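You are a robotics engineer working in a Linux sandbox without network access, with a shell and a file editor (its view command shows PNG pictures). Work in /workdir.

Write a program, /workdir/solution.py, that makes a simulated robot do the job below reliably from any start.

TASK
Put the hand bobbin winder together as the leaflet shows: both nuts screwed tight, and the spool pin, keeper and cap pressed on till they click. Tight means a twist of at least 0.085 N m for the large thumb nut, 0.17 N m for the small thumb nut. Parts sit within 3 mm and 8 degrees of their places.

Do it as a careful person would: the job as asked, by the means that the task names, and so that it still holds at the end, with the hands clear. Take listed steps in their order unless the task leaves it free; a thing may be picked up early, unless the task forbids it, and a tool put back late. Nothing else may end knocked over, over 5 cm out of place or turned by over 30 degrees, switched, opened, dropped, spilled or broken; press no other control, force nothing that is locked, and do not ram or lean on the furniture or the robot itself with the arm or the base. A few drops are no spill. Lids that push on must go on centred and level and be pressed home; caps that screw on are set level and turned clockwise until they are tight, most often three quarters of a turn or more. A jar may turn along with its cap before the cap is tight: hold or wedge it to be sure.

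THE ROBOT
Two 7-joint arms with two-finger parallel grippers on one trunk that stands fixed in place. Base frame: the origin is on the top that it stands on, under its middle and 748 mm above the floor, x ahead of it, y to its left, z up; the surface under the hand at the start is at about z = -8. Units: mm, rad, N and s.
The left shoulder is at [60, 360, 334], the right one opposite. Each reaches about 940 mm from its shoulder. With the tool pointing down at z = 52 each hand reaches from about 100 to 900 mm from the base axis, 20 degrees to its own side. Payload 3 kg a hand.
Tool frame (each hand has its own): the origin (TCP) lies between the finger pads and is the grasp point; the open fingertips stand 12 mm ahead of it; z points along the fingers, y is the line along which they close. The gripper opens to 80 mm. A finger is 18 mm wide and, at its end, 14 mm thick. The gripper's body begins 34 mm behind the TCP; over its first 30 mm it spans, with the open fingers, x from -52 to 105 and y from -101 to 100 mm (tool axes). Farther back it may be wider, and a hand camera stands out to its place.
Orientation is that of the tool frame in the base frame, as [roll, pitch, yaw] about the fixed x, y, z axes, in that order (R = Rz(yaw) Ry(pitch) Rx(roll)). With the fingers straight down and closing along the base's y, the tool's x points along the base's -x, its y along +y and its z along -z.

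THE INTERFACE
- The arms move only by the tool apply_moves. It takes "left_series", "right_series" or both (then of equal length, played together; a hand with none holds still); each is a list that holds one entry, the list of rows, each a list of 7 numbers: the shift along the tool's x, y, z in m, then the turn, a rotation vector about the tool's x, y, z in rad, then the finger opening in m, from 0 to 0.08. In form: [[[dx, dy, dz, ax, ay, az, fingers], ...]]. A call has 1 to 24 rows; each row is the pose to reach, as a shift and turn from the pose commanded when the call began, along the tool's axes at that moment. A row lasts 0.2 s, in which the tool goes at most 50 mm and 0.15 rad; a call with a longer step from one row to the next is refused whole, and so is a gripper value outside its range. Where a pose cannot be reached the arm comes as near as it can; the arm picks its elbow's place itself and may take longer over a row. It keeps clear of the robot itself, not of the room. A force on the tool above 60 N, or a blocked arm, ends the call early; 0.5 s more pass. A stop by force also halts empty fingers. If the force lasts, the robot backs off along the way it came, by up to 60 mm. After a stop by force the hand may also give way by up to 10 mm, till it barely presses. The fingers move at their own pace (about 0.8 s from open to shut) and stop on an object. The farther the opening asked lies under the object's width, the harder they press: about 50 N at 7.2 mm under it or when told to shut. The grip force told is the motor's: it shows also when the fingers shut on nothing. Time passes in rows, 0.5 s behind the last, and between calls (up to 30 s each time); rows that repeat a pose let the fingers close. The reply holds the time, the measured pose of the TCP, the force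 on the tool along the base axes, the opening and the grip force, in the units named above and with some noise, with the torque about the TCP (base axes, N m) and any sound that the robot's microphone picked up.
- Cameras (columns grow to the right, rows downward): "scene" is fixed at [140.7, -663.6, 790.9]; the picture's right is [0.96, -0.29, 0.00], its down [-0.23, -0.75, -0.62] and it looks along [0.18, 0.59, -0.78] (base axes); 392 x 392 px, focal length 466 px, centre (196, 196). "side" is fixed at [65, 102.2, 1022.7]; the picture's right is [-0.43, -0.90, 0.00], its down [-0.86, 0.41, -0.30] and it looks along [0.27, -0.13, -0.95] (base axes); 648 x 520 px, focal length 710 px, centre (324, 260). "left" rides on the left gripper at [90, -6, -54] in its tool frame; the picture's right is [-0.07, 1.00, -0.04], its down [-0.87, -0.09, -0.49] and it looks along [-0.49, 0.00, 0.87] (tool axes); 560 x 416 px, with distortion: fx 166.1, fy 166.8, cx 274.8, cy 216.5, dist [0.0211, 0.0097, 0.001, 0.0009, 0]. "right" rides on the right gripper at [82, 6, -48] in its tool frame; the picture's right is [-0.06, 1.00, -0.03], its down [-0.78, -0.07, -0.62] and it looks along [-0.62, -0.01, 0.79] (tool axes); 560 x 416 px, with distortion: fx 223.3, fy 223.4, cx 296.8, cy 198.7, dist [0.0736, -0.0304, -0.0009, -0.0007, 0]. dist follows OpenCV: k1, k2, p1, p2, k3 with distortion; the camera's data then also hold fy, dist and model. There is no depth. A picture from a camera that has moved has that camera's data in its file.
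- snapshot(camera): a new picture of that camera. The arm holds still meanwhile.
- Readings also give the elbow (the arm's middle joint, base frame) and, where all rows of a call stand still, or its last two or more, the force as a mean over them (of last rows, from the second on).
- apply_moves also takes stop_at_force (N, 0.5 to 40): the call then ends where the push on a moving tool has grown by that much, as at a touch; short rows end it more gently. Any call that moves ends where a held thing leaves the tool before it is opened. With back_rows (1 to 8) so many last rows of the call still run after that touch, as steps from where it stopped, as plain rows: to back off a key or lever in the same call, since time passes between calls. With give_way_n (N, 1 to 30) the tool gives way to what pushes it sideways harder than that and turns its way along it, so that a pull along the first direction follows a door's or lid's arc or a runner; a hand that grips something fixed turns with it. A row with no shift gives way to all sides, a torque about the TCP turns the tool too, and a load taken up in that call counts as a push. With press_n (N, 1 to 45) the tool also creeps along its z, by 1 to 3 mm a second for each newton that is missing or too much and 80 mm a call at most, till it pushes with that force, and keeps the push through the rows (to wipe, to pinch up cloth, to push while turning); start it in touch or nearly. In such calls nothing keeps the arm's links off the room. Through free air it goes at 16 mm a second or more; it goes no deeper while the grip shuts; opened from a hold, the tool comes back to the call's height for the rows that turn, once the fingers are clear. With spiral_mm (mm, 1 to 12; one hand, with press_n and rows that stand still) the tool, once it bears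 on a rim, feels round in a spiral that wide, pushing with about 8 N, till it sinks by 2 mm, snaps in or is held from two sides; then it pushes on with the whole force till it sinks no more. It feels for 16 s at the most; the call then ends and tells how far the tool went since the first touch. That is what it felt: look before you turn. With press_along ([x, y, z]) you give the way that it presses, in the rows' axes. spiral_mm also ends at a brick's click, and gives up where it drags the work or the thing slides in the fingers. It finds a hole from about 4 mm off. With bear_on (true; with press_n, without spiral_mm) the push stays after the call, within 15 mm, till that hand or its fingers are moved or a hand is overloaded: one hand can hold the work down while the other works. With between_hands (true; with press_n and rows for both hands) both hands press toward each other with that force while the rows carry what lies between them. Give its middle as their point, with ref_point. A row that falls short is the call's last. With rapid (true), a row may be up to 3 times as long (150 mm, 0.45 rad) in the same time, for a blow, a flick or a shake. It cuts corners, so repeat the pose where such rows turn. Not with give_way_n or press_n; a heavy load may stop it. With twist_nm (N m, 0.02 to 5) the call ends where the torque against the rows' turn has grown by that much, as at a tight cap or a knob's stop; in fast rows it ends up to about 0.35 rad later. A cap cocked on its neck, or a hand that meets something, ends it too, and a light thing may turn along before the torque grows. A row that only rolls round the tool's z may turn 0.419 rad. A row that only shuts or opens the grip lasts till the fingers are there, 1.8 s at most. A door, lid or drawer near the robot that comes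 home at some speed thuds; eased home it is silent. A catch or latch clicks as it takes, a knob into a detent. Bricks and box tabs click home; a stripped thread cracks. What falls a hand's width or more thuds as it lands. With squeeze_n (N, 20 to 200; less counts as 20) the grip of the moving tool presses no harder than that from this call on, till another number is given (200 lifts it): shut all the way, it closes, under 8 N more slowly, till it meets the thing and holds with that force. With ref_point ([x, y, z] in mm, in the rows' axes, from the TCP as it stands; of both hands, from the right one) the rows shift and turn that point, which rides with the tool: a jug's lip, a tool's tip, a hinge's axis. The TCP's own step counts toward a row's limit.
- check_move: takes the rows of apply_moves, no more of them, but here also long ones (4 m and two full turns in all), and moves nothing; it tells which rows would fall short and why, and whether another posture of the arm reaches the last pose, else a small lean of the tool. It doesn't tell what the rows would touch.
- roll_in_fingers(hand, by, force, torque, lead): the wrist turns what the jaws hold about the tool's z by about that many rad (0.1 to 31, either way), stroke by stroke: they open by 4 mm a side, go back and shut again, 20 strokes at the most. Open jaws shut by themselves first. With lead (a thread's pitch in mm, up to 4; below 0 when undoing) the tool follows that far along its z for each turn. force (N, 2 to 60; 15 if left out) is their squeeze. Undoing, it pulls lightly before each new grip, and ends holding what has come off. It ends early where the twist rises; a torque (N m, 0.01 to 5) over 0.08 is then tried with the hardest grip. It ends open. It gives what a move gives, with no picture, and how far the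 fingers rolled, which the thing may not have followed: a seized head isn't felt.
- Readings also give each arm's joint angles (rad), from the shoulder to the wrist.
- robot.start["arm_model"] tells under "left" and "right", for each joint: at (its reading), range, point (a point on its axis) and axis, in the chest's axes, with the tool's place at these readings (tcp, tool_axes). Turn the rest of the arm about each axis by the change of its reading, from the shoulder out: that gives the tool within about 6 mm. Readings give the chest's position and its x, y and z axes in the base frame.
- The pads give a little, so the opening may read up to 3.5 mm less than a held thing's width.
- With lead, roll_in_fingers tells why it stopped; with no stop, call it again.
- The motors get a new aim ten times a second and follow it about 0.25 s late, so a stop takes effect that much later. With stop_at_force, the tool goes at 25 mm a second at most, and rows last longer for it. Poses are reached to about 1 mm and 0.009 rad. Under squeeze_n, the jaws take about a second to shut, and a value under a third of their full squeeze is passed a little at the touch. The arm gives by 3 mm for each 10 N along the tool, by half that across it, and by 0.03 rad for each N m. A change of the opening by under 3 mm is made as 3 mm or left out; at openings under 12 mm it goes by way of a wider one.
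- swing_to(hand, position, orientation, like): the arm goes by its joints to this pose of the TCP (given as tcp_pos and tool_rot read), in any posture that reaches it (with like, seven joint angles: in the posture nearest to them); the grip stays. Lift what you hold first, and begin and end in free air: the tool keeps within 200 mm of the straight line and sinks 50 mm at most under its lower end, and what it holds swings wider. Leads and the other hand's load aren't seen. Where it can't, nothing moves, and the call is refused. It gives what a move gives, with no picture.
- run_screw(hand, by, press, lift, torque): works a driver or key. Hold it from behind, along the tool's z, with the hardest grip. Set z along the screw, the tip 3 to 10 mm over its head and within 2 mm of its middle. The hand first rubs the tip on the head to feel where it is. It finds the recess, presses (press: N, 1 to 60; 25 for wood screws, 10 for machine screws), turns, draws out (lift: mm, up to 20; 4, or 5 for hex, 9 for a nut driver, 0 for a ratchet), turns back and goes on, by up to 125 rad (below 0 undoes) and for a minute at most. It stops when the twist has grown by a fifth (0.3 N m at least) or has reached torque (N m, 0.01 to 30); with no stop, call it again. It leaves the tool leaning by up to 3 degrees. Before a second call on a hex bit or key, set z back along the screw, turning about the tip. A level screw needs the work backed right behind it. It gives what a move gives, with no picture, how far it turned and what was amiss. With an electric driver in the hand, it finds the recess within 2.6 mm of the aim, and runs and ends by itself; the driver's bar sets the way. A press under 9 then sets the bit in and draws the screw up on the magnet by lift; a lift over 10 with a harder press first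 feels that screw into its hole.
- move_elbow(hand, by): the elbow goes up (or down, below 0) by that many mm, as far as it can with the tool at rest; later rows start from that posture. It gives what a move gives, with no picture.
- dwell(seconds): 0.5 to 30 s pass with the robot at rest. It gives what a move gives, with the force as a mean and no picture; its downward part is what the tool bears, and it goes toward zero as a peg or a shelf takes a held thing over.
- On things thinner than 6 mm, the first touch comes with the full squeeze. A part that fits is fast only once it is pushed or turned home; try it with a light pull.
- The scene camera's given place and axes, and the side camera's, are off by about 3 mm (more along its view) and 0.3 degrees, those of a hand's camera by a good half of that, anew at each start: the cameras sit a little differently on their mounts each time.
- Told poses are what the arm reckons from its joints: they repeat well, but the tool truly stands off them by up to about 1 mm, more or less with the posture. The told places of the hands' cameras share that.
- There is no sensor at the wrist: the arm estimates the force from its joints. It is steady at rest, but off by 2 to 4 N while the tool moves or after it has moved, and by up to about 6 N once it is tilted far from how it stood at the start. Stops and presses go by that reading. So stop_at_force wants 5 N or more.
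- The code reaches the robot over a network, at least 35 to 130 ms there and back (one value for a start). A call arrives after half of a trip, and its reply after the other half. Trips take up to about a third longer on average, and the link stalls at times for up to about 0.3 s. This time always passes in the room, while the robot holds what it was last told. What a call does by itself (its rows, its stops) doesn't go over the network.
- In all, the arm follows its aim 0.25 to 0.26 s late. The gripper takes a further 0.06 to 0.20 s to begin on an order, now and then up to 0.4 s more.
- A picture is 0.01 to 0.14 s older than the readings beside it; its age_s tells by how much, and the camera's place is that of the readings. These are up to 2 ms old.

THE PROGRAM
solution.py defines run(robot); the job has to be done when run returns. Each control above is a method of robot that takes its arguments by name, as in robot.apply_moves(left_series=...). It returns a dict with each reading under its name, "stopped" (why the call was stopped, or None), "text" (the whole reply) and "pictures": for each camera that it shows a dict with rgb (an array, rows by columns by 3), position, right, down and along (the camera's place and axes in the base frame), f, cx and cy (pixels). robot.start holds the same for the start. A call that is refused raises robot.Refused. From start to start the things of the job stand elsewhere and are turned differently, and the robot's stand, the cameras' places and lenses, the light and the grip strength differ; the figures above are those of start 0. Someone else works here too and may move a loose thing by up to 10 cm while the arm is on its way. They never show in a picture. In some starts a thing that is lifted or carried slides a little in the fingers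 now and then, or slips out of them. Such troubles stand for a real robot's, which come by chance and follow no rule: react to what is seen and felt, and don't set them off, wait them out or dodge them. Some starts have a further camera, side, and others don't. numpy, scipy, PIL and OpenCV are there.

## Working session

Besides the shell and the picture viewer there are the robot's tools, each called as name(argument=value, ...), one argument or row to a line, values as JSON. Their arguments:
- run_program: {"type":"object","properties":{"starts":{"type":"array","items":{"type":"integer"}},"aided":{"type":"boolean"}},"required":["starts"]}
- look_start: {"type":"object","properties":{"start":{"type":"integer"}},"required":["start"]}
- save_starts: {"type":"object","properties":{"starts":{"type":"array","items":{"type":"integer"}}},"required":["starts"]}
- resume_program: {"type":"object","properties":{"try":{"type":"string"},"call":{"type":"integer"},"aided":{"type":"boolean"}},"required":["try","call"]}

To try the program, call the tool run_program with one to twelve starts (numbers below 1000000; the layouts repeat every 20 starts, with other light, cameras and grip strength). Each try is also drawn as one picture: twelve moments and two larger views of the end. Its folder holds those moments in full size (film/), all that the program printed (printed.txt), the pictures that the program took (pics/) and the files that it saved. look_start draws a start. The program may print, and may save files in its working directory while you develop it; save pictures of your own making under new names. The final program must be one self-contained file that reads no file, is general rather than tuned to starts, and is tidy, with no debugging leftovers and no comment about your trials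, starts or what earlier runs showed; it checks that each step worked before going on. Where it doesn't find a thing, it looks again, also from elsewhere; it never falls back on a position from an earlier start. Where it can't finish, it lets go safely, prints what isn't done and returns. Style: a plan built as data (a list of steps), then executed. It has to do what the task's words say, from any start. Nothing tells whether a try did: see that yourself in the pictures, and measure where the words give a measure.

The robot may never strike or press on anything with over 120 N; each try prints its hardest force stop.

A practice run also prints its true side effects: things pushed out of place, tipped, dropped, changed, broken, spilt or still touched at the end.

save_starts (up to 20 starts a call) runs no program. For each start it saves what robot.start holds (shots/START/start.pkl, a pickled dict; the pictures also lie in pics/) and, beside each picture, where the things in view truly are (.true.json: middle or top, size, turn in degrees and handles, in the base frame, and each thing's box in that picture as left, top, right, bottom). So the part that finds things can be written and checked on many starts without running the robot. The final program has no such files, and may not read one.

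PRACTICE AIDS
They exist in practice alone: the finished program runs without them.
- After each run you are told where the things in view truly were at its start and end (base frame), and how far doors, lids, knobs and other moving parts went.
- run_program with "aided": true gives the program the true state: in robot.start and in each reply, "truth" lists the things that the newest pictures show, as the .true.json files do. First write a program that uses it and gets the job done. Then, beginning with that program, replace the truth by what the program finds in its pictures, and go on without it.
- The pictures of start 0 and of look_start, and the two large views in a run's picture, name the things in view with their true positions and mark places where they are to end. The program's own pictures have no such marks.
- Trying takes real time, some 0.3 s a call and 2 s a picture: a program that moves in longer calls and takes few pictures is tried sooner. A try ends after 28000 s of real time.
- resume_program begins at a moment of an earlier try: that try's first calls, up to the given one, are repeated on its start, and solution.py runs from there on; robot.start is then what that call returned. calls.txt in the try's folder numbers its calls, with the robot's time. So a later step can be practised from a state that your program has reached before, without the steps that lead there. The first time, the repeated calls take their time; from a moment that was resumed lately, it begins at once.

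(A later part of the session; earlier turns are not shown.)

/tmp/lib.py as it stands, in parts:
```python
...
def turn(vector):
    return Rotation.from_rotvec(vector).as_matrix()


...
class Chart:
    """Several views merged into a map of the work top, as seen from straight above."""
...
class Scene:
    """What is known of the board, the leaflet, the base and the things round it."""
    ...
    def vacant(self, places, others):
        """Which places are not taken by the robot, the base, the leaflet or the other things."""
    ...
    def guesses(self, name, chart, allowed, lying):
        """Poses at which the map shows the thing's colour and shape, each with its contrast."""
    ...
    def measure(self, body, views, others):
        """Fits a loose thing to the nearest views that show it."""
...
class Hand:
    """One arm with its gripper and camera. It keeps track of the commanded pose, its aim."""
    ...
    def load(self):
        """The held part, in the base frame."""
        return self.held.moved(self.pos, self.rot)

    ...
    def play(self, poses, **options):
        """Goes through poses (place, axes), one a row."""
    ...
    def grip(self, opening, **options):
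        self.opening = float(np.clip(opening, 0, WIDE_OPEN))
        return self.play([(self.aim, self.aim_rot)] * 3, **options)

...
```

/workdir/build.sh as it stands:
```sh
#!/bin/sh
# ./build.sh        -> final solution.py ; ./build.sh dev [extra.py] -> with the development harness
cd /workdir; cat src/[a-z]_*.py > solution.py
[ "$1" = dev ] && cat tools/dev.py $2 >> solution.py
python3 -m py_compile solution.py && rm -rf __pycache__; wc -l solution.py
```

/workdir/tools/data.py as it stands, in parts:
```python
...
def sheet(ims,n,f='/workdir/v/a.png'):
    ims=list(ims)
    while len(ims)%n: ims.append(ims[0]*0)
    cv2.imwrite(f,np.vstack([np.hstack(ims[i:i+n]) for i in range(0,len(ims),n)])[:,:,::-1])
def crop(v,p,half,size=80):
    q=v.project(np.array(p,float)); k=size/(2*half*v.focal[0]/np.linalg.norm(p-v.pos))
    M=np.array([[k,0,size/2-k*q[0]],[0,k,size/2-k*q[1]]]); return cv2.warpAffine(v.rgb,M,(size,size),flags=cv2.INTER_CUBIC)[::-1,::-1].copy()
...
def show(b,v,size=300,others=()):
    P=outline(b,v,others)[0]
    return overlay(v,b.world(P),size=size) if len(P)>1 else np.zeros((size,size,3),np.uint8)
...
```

run_program(
  starts=[21,26,31],
  aided=true,
)

```text
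start 21: the program ran to its end; ended at 1166 s after 556 calls; force stops 0; side effects: none; picture: runs/013_start21/film.png
truly, at the start (base frame, mm): crank wheel middle [388.0, -160.0, 22.0], turned -123.0 degrees; drive spindle middle [441.0, -33.0, 36.0], turned 71.0 degrees; long-arm bobbin middle [291.0, -308.0, 10.0], turned -60.0 degrees; tension disc middle [308.0, 297.0, 19.0], turned 102.0 degrees; tension disc middle [305.0, 362.0, 19.0], turned -69.0 degrees; tension spring middle [429.0, 345.0, 13.0], turned 110.0 degrees; large spool middle [427.0, 208.0, 34.0], turned 139.0 degrees; large thumb nut middle [306.0, -142.0, 12.0], turned -10.0 degrees; bobbin keeper middle [496.0, -317.0, 3.0], turned 2.0 degrees; small thumb nut middle [416.0, 403.0, 12.0], turned -81.0 degrees; spool pin middle [332.0, 470.0, 13.0], turned 82.0 degrees; spool cap middle [346.0, -308.0, 13.0], turned -11.0 degrees; bobbin winder leaflet middle [580.0, 117.0, 128.0], turned -88.0 degrees
truly, at the end (base frame, mm): crank wheel middle [290.0, 12.0, 55.0], turned 147.0 degrees; drive spindle middle [441.0, -33.0, 36.0], turned 71.0 degrees; long-arm bobbin middle [291.0, -308.0, 10.0], turned -60.0 degrees; tension disc middle [251.0, 132.0, 40.0], turned 147.0 degrees; tension disc middle [252.0, 132.0, 44.0], turned -38.0 degrees; tension spring middle [251.0, 132.0, 54.0], turned 5.0 degrees; large spool middle [428.0, 207.0, 34.0], turned 139.0 degrees; large thumb nut middle [290.0, 12.0, 72.0], turned -17.0 degrees; bobbin keeper middle [496.0, -317.0, 3.0], turned 2.0 degrees; small thumb nut middle [251.0, 132.0, 68.0], turned -85.0 degrees; spool pin middle [330.0, 470.0, 13.0], turned 112.0 degrees; spool cap middle [346.0, -309.0,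 13.0], turned -11.0 degrees; laundry tub middle [556.0, -840.0, 33.0], turned -84.0 degrees
confirmed 8 real 2021 cpu 28

start 26: the program ran to its end; ended at 1001 s after 444 calls; force stops 0; side effects: none; picture: runs/013_start26/film.png
truly, at the start (base frame, mm): crank wheel middle [454.0, -252.0, 24.0], turned -55.0 degrees; drive spindle middle [494.0, 58.0, 37.0], turned 119.0 degrees; long-arm bobbin middle [452.0, -396.0, 11.0], turned 31.0 degrees; tension disc middle [350.0, 210.0, 20.0], turned -93.0 degrees; tension disc middle [343.0, 276.0, 20.0], turned 77.0 degrees; tension spring middle [477.0, -323.0, 14.0], turned -148.0 degrees; large spool middle [443.0, 35.0, 35.0], turned 171.0 degrees; large thumb nut middle [498.0, -406.0, 13.0], turned -148.0 degrees; bobbin keeper middle [277.0, 304.0, 13.0], turned -153.0 degrees; small thumb nut middle [491.0, 229.0, 13.0], turned 37.0 degrees; spool pin middle [454.0, 348.0, 18.0], turned 66.0 degrees; spool cap middle [320.0, -345.0, 14.0], turned -33.0 degrees; bobbin winder leaflet middle [636.0, 6.0, 129.0], turned -84.0 degrees; winder base middle [342.0, -38.0, 43.0], turned -84.0 degrees; project board middle [375.0, -35.0, 10.0], turned -84.0 degrees
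truly, at the end (base frame, mm): crank wheel middle [346.0, -76.0, 57.0], turned -127.0 degrees; drive spindle middle [494.0, 58.0, 37.0], turned 119.0 degrees; long-arm bobbin middle [452.0, -396.0, 11.0], turned 31.0 degrees; tension disc middle [303.0, 44.0, 46.0], turned -120.0 degrees; tension disc middle [302.0, 44.0, 42.0], turned 125.0 degrees; tension spring middle [302.0, 45.0, 56.0], turned -96.0 degrees; large spool middle [443.0, 35.0, 35.0], turned 171.0 degrees; large thumb nut middle [346.0, -77.0, 75.0], turned -136.0 degrees; bobbin keeper middle [277.0, 304.0, 13.0], turned -153.0 degrees; small thumb nut middle [302.0, 44.0, 70.0], turned 27.0 degrees; spool pin middle [456.0, 347.0, 18.0], turned 26.0 degrees; spool cap middle [320.0, -345.0, 14.0], turned -33.0 degrees; winder base middle [339.0, -29.0, 43.0], turned -86.0 degrees; project board middle [375.0, -35.0, 10.0], turned -84.0 degrees; bobbin winder leaflet middle [636.0, 6.0, 129.0], turned -84.0 degrees
truly, parts that move: door lever turns from 0 (shut) to 40 (open) degrees: -0 at the start, -0 to -0 on the way, -0 at the end
EXC Trouble('it is not seen at its place')
confirmed 6 real 1539 cpu 23

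start 31: the program ran to its end; ended at 674 s after 348 calls; force stops 0; side effects: none; picture: runs/013_start31/film.png
truly, at the start (base frame, mm): crank wheel middle [437.0, -206.0, 17.0], turned 68.0 degrees; drive spindle middle [385.0, 155.0, 31.0], turned -146.0 degrees; long-arm bobbin middle [414.0, 263.0, 5.0], turned 30.0 degrees; tension disc middle [371.0, 246.0, 14.0], turned 111.0 degrees; tension disc middle [369.0, 312.0, 14.0], turned 108.0 degrees; tension spring middle [379.0, 377.0, 8.0], turned -132.0 degrees; large spool middle [488.0, 100.0, 29.0], turned 63.0 degrees; large thumb nut middle [469.0, -389.0, 7.0], turned 128.0 degrees; bobbin keeper middle [511.0, -378.0, 7.0], turned 20.0 degrees; small thumb nut middle [293.0, -149.0, 7.0], turned 106.0 degrees; spool pin middle [481.0, 356.0, 12.0], turned -21.0 degrees; spool cap middle [309.0, -342.0, 8.0], turned -139.0 degrees; bobbin winder leaflet middle [650.0, 6.0, 123.0], turned -89.0 degrees; project board middle [375.0, 1.0, 4.0], turned -89.0 degrees; winder base middle [342.0, 0.0, 37.0], turned -89.0 degrees
truly, at the end (base frame, mm): crank wheel middle [347.0, -47.0, 50.0], turned 9.0 degrees; drive spindle middle [386.0, 155.0, 31.0], turned -146.0 degrees; long-arm bobbin middle [413.0, 262.0, 5.0], turned 30.0 degrees; tension disc middle [309.0, 74.0, 40.0], turned 82.0 degrees; tension disc middle [309.0, 75.0, 35.0], turned 57.0 degrees; tension spring middle [379.0, 377.0, 8.0], turned -133.0 degrees; large spool middle [488.0, 99.0, 29.0], turned 63.0 degrees; large thumb nut middle [347.0, -47.0, 68.0], turned -163.0 degrees; bobbin keeper middle [511.0, -379.0, 7.0], turned 20.0 degrees; small thumb nut middle [293.0, -149.0, 7.0], turned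 106.0 degrees; spool pin middle [481.0, 354.0, 12.0], turned -61.0 degrees; spool cap middle [309.0, -342.0, 8.0], turned -139.0 degrees; winder base middle [342.0, 0.0, 37.0], turned -89.0 degrees; project board middle [375.0, 1.0, 4.0], turned -89.0 degrees; bobbin winder leaflet middle [650.0, 6.0, 123.0], turned -89.0 degrees
EXC Trouble('no hand can get at it')
confirmed 5 real 1021 cpu 21
```

```bash
cd /workdir && for s in 21 26 31; do echo == $s; grep "EXP\|rose to\|crack" runs/013_start$s/dev.txt | sed 's/roll_in_fingers.*fingers rolled//; s/the twist at the wrist//; s/\.0\b//g; s/humb nut/n/; s/der base/b/' | cut -c1-140; done; ./dv 013_start31 "STEP tension spring"; grep -h "INHAND" runs/013_*/dev.txt | awk '{gsub(/[][]/," "); if ($6*$6+$7*$7+$8*$8>4) print}'
```

```text
== 21
 408 #153     : 0.384 | strokes: 2 | stopped:  rose to the torque asked for
 433 #172 EXP large tn [('humb nut', -14, [291, 10, 72]), ('b', -88, [285, 56, 41])]
 449 #176 EXP moment 0.108+-0.006 [('n', -15, [290, 10, 72]), ('b', -88, [285, 56, 41])]
 463 #179 EXP moment 0.085+-0.007 [('n', -15, [290, 10, 72]), ('b', -88, [285, 56, 41])]
 477 #182 EXP moment 0.132+-0.003 [('n', -16, [290, 10, 72]), ('b', -88, [285, 56, 41])]
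 491 #185 EXP moment 0.146+-0.012 [('n', -17, [290, 10, 72]), ('b', -88, [285, 56, 41])]
 527 #192     : 0.017 | strokes: 2 | stopped:  rose to the torque asked for
 527 #194 EXP torque 0.115 [('n', -15, [291, 10, 72]), ('b', -88, [285, 56, 41])]
 547 #199     : 0.035 | strokes: 2 | stopped:  rose to the torque asked for
 547 #201 EXP torque 0.145 [('n', -15, [291, 10, 72]), ('b', -88, [285, 56, 41])]
 570 #207     : 0.279 | strokes: 2 | stopped:  rose to the torque asked for
 570 #209 EXP torque 0.179 [('n', -13, [291, 10, 72]), ('b', -88, [285, 56, 41])]
 589 #214 EXP torque 0.221 [('n', -17, [290, 10, 72]), ('b', -88, [285, 56, 41])]
1050 #387     : 2.531 | strokes: 5 | stopped:  rose to the torque asked for
1064 #401 EXP small tn [('humb nut', -87, [251, 130, 68]), ('b', -88, [285, 57, 41])]
1080 #405 EXP moment -0.070+-0.137 [('n', -84, [251, 131, 68]), ('b', -88, [285, 58, 41])]
1094 #408 EXP moment -0.061+-0.118 [('n', -84, [250, 131, 68]), ('b', -88, [285, 58, 41])]
1108 #411 EXP moment 0.048+-0.106 [('n', -84, [251, 131, 68]), ('b', -88, [285, 58, 41])]
1122 #414 EXP moment -0.071+-0.152 [('n', -85, [251, 132, 68]), ('b', -88, [285, 58, 41])]
1149 #421 EXP torque 0.230 [('n', -85, [251, 132, 68]), ('b', -88, [285, 58, 41])]
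== 26
 387 #140     : 6.545 | strokes: 5 | stopped:  rose to the torque asked for
 410 #159 EXP large tn [('humb nut', -128, [349, -86, 75]), ('b', -85, [341, -39, 43])]
 424 #163 EXP moment 0.002+-0.013 [('n', -128, [349, -86, 75]), ('b', -85, [341, -39, 43])]
 438 #166 EXP moment 0.074+-0.013 [('n', -129, [349, -86, 75]), ('b', -85, [341, -39, 43])]
 451 #169 EXP moment 0.144+-0.017 [('n', -129, [349, -86, 75]), ('b', -85, [341, -39, 43])]
 465 #172 EXP moment 0.148+-0.011 [('n', -130, [349, -86, 75]), ('b', -85, [341, -39, 43])]
 500 #180     : 0.035 | strokes: 2 | stopped:  rose to the torque asked for
 500 #182 EXP torque 0.115 [('n', -133, [349, -86, 75]), ('b', -85, [341, -39, 43])]
 518 #187     : 0.035 | strokes: 2 | stopped:  rose to the torque asked for
 518 #189 EXP torque 0.145 [('n', -135, [349, -86, 75]), ('b', -85, [341, -39, 43])]
 533 #192     : 0.035 | strokes: 2 | stopped:  rose to the torque asked for
 533 #194 EXP torque 0.179 [('n', -134, [349, -86, 75]), ('b', -85, [341, -39, 43])]
 549 #197     : 0.017 | strokes: 2 | stopped:  rose to the torque asked for
 549 #199 EXP torque 0.221 [('n', -133, [349, -86, 75]), ('b', -85, [341, -39, 43])]
 568 #204     : 0.035 | strokes: 2 | stopped:  rose to the torque asked for
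 568 #206 EXP torque 0.281 [('n', -133, [349, -86, 75]), ('b', -85, [341, -39, 43])]
 585 #210     : 0.175 | strokes: 2 | stopped:  rose to the torque asked for
 585 #212 EXP torque 0.357 [('n', -132, [349, -86, 75]), ('b', -85, [341, -39, 43])]
 601 #215     : 0.262 | strokes: 2 | stopped:  rose to the torque asked for
 601 #217 EXP torque 0.468 [('n', -134, [349, -86, 75]), ('b', -85, [341, -39, 43])]
 992 #376     : 5.62 | strokes: 4 | stopped:  rose to the torque asked for
== 31
 374 #145     : 11.781 | strokes: 6 | stopped:  rose to the torque asked for
 393 #161 EXP large tn [('humb nut', -160, [346, -47, 68]), ('b', -89, [342, 0, 37])]
 408 #165 EXP moment 0.092+-0.015 [('n', -161, [347, -47, 68]), ('b', -89, [342, 0, 37])]
 422 #168 EXP moment -0.019+-0.013 [('n', -162, [347, -47, 68]), ('b', -89, [342, 0, 37])]
 436 #171 EXP moment 0.006+-0.013 [('n', -162, [347, -47, 68]), ('b', -89, [342, 0, 37])]
 450 #174 EXP moment 0.054+-0.022 [('n', -163, [347, -47, 68]), ('b', -89, [342, 0, 37])]
 485 #181     : 0.035 | strokes: 2 | stopped:  rose to the torque asked for
 485 #183 EXP torque 0.115 [('n', -161, [347, -47, 68]), ('b', -89, [342, 0, 37])]
 508 #190     : 0.035 | strokes: 2 | stopped:  rose to the torque asked for
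 508 #192 EXP torque 0.145 [('n', -162, [347, -47, 68]), ('b', -89, [342, 0, 37])]
 532 #199     : 0.175 | strokes: 2 | stopped:  rose to the torque asked for
 532 #201 EXP torque 0.179 [('n', -163, [347, -47, 68]), ('b', -89, [342, 0, 37])]
 553 #206     : 0.314 | strokes: 2 | stopped:  rose to the torque asked for
 553 #208 EXP torque 0.221 [('n', -163, [347, -47, 68]), ('b', -89, [342, 0, 37])]
 572 #213 EXP torque 0.281 [('n', -163, [347, -47, 68]), ('b', -89, [342, 0, 37])]
 674 #288 STEP tension spring
 674 #288 Traceback (most recent call last):
<run_path>.Trouble: no hand can get at it

 124 #77   INHAND true-kin (tool)   0.7 -0.2 -3.4  tilt 0 kin 0
 132 #83   INHAND true-kin (tool)   0.1  0.2 -3.8  tilt 0 kin 0
 134 #85   INHAND true-kin (tool)   0.6 -0.3 -3.9  tilt 0 kin 0
 118 #77   INHAND true-kin (tool)   0.6 -0.5 -4.7  tilt 0 kin 0
 126 #83   INHAND true-kin (tool)   0.2  0.1 -3.8  tilt 0 kin 0
 127 #85   INHAND true-kin (tool)   0.6  0.5 -4.6  tilt 1 kin 0
 118 #77   INHAND true-kin (tool)   0.2  0.1 -3.1  tilt 0 kin 0
 126 #83   INHAND true-kin (tool)   0.5  0.  -3.4  tilt 0 kin 0
 128 #85   INHAND true-kin (tool)   0.4  0.6 -3.1  tilt 0 kin 0
```

```bash
cd /workdir && grep -h "roll_in\|confirm\|lowered" runs/013_start26/dev.txt | tail -9 | cut -c1-220; grep -h "roll_in" runs/013_start21/dev.txt | sed -n '8,9p;$p' | cut -c1-250;  grep -h "roll_in" runs/013_start31/dev.txt | tail -1| cut -c1-250; ./py <<'E'
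L=load('/workdir/runs/013_start26')
sheet([v.rgb[::-1,::-1] for v in L[-1][2]],2)
E
```

```text
 798 #358   lowered [-0.13  0.4  67.37] rest 66.6 [-1.71 -0.   -0.  ]
 853 #363     roll_in_fingers left  [301.0, 33.8, 85.7] F [-2.2, 0.3, 0.1] M 0.1 w 35.9 fingers rolled: 12.566 | strokes: 6
 898 #367     roll_in_fingers left  [300.1, 35.0, 84.1] F [-0.9, -1.9, -0.3] M 0.06 w 35.9 fingers rolled: 12.566 | strokes: 5
 952 #371     roll_in_fingers left  [301.7, 41.2, 83.2] F [-1.7, -1.1, -1.1] M -0.1 w 35.9 fingers rolled: 12.566 | strokes: 5
 992 #376     roll_in_fingers left  [301.9, 43.8, 82.3] F [-0.4, -1.9, 0.6] M -0.03 w 36.2 fingers rolled: 5.62 | strokes: 4 | stopped: the twist at the wrist rose to the torque asked for
1001 #384   fit 39 confirm base d [-0.34 -1.64  0.25] w [ 0.    0.   -2.15] q 0.35 s 0.9476
1001 #384   fit 40 confirm small thumb nut d [0.24 0.13 1.48] w [0. 0. 0.] q 0.15 TRUE-est [ 0.4  9.4 -1.4] tilt 0
    self.confirm(hand, step)
  File "solution.py", line 1243, in confirm
 589 #212     roll_in_fingers left  [290.0, 9.8, 85.5] F [-0.1, 0.8, -2.2] M 0.12 w 40.8 fingers rolled: 0.803 | strokes: 2
 878 #373     roll_in_fingers left  [250.9, 129.5, 82.2] F [-1.6, 0.4, -0.5] M 0.11 w 35.6 fingers rolled: 12.566 | strokes: 6
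1149 #419     roll_in_fingers left  [249.5, 130.4, 80.4] F [0.5, -0.4, -1.4] M 0.15 w 35.4 fingers rolled: 0.803 | strokes: 1
 572 #211     roll_in_fingers right  [347.0, -46.8, 80.2] F [-0.2, 1.0, 0.0] M -0.07 w 41.4 fingers rolled: 0.803 | strokes: 2
```

View /workdir/v/a.png

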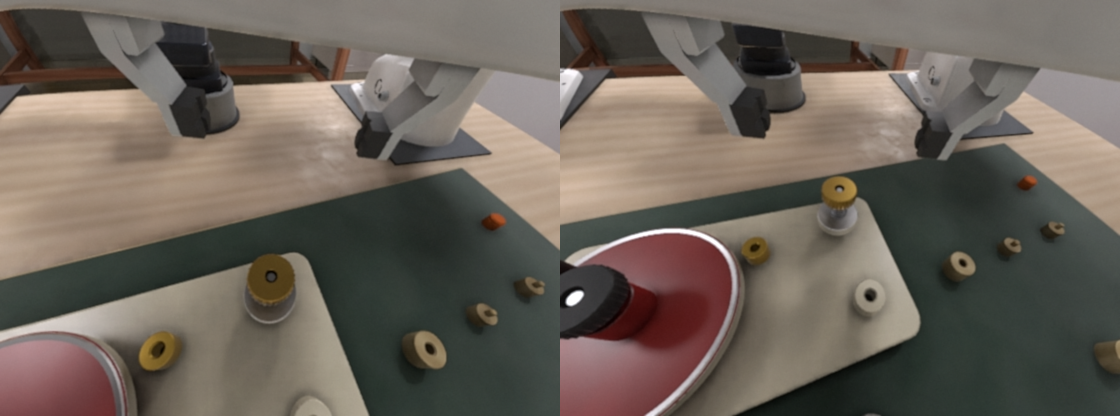

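```bash
cd /workdir && grep -n roll runs/013_start21/calls.txt | head -20 | tr '\n' ';'; cat > /tmp/x.py <<'E'
def run(robot):
    h=min([Hand(robot,s) for s in('left','right')],key=lambda h:h.pos[2])
    def st():
        m=np.array([robot.dwell(seconds=0.5)[h.side+'_moment'][2] for _ in range(2)]); r=robot.snapshot(camera=h.side)
        r2=robot.snapshot(camera='scene')
        T={t['name']:t for t in r['truth']+r2['truth']}
        return '%s w %.1f yaw %.1f'%(m,h.width,np.degrees(np.arctan2(h.rot[1,0],h.rot[0,0])))+str([T[n]['yaw'] for n in('large thumb nut','small thumb nut','crank wheel','winder base') if n in T])
    print(st()); h.grip(0,squeeze_n=200); print(st())
    for k in range(9):
        h.play([(h.aim,h.aim_rot@turn([0,0,0.05]))]*2); print(st())
    h.grip(42); print('open',st())
E
./build.sh dev /tmp/x.py
```

```text
139:139 271.1 s roll_in_fingers;146:146 325.0 s roll_in_fingers;150:150 382.7 s roll_in_fingers;153:153 408.5 s roll_in_fingers;252:252 527.0 s roll_in_fingers;259:259 546.6 s roll_in_fingers;267:267 569.8 s roll_in_fingers;272:272 589.1 s roll_in_fingers;433:433 878.0 s roll_in_fingers;437:437 933.2 s roll_in_fingers;443:443 1008.9 s roll_in_fingers;447:447 1049.5 s roll_in_fingers;539:539 1148.8 s roll_in_fingers;1389 solution.py
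```

resume_program(
  try="013_start21",
  call=153,
  aided=true,
)

```text
start 21: the program ran to its end; ended at 449 s after 59 calls; force stops 0; side effects: the hand isn't clear of handwinder wheel; picture: runs/014_start21/film.png
truly, at the start (base frame, mm): crank wheel middle [388.0, -160.0, 22.0], turned -123.0 degrees; drive spindle middle [441.0, -33.0, 36.0], turned 71.0 degrees; long-arm bobbin middle [291.0, -308.0, 10.0], turned -60.0 degrees; tension disc middle [308.0, 297.0, 19.0], turned 102.0 degrees; tension disc middle [305.0, 362.0, 19.0], turned -69.0 degrees; tension spring middle [429.0, 345.0, 13.0], turned 110.0 degrees; large spool middle [427.0, 208.0, 34.0], turned 139.0 degrees; large thumb nut middle [306.0, -142.0, 12.0], turned -10.0 degrees; bobbin keeper middle [496.0, -317.0, 3.0], turned 2.0 degrees; small thumb nut middle [416.0, 403.0, 12.0], turned -81.0 degrees; spool pin middle [332.0, 470.0, 13.0], turned 82.0 degrees; spool cap middle [346.0, -308.0, 13.0], turned -11.0 degrees; bobbin winder leaflet middle [580.0, 117.0, 128.0], turned -88.0 degrees
truly, at the end (base frame, mm): crank wheel middle [291.0, 9.0, 55.0], turned 130.0 degrees; drive spindle middle [441.0, -33.0, 36.0], turned 71.0 degrees; long-arm bobbin middle [291.0, -308.0, 10.0], turned -60.0 degrees; tension disc middle [308.0, 297.0, 19.0], turned 102.0 degrees; tension disc middle [305.0, 362.0, 19.0], turned -69.0 degrees; tension spring middle [430.0, 345.0, 13.0], turned 110.0 degrees; large spool middle [427.0, 208.0, 34.0], turned 139.0 degrees; large thumb nut middle [291.0, 9.0, 72.0], turned -35.0 degrees; bobbin keeper middle [496.0, -317.0, 3.0], turned 2.0 degrees; small thumb nut middle [416.0, 403.0, 12.0], turned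 -81.0 degrees; spool pin middle [330.0, 471.0, 13.0], turned 112.0 degrees; spool cap middle [346.0, -308.0, 13.0], turned -11.0 degrees; winder base middle [301.0, 55.0, 41.0], turned -106.0 degrees; project board middle [318.0, 56.0, 9.0], turned -88.0 degrees; bobbin winder leaflet middle [580.0, 117.0, 128.0], turned -88.0 degrees; laundry tub middle [556.0, -840.0, 33.0], turned -84.0 degrees
[0.07 0.07] w 40.2 yaw 38.2[-14.0, -81.0, 148.0, -88.0]
[0.08 0.09] w 25.7 yaw 38.2[-14.0, -81.0, 148.0, -88.0]
[0.24 0.25] w 25.7 yaw 35.7[-17.0, -81.0, 148.0, -88.0]
[0.58 0.53] w 25.7 yaw 33.8[-19.0, -81.0, 146.0, -89.0]
[0.78 0.72] w 25.7 yaw 30.8[-20.0, -81.0, 145.0, -91.0]
[0.63 0.66] w 25.4 yaw 27.6[-23.0, -81.0, 143.0, -93.0]
[0.46 0.46] w 25.4 yaw 25.0[-25.0, -81.0, 140.0, -96.0]
[0.4  0.38] w 25.4 yaw 21.6[-28.0, -81.0, 137.0, -99.0]
[0.66 0.61] w 25.4 yaw 19.2[-30.0, -81.0, 135.0, -101.0]
[0.48 0.46] w 25.4 yaw 16.2[-33.0, -81.0, 132.0, -104.0]
[0.59 0.42] w 25.4 yaw 13.6[-35.0, -81.0, 130.0, -106.0]
open [0.11 0.12] w 42.4 yaw 13.3[-35.0, -81.0, 130.0, -106.0]
```

```bash
cd /workdir && grep -c crack runs/014_start21/dev.txt; grep -h "stock" runs/013_start31/dev.txt
./py <<'E'
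L=load('/workdir/runs/013_start31')
n,base,V=L[2]
sc=Scene(base,V); ch=Chart(V)
allowed=sc.vacant(ch.grid,[])&ch.covered
for lying in (0,1):
  for c,g in sc.guesses('tension spring',ch,allowed,lying):
    b,s=sc.measure(g,V,[]); print(lying,c,g.middle,b.middle,s)
ims=[]
for r in sorted(glob.glob('runs/01[13]_*')):
    for n,b,V in load(r):
        if n=='follow tension spring': ims+=[crop(v,b.middle,20,160) for v in V]
        if n=='sight_load tension spring': ims+=[show(b,V[0],160)]
sheet(ims[:24],8)
E
```

```text
0
  92 #64 stock 2 8 of 8 [('nk wheel', 437, -206, 14), ('humb nut', 293, -148, 7), ('ion disc', 370, 312, 14), ('ion disc', 372, 246, 14), ('humb nut', 469, -389, 6), ('n spring', 379, 376, 10, 'L'), ('holder', 373, 180, 9), ('holder', 470, 257, 9)]
0 0.5670276 [380.   376.     7.44] [379.36 377.4    7.83] 0.7460317611694336
0 0.4097158 [ 460.   -390.      7.44] [ 461.98 -392.02    6.82] 0.38153010606765747
0 0.4072259 [ 478.   -392.      7.44] [ 477.26 -395.31    6.38] 0.4080972373485565
1 0.6320914 [380.   378.     6.87] [378.49 378.22   9.01] 0.5921614766120911
1 0.6320914 [380.   378.     6.87] [378.62 376.14  10.35] 0.6776462197303772
1 0.44357932 [ 460.   -390.      6.87] [ 461.06 -394.86    9.82] 0.3553161025047302
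1 0.44357932 [ 460.   -390.      6.87] [ 462.41 -394.27    5.7 ] 0.4220219552516937
1 0.43478674 [ 478.   -392.      6.87] [ 476.42 -394.84    8.63] 0.3138293921947479
1 0.43478674 [ 478.   -392.      6.87] [ 477.39 -394.53   10.01] 0.37972116470336914
```

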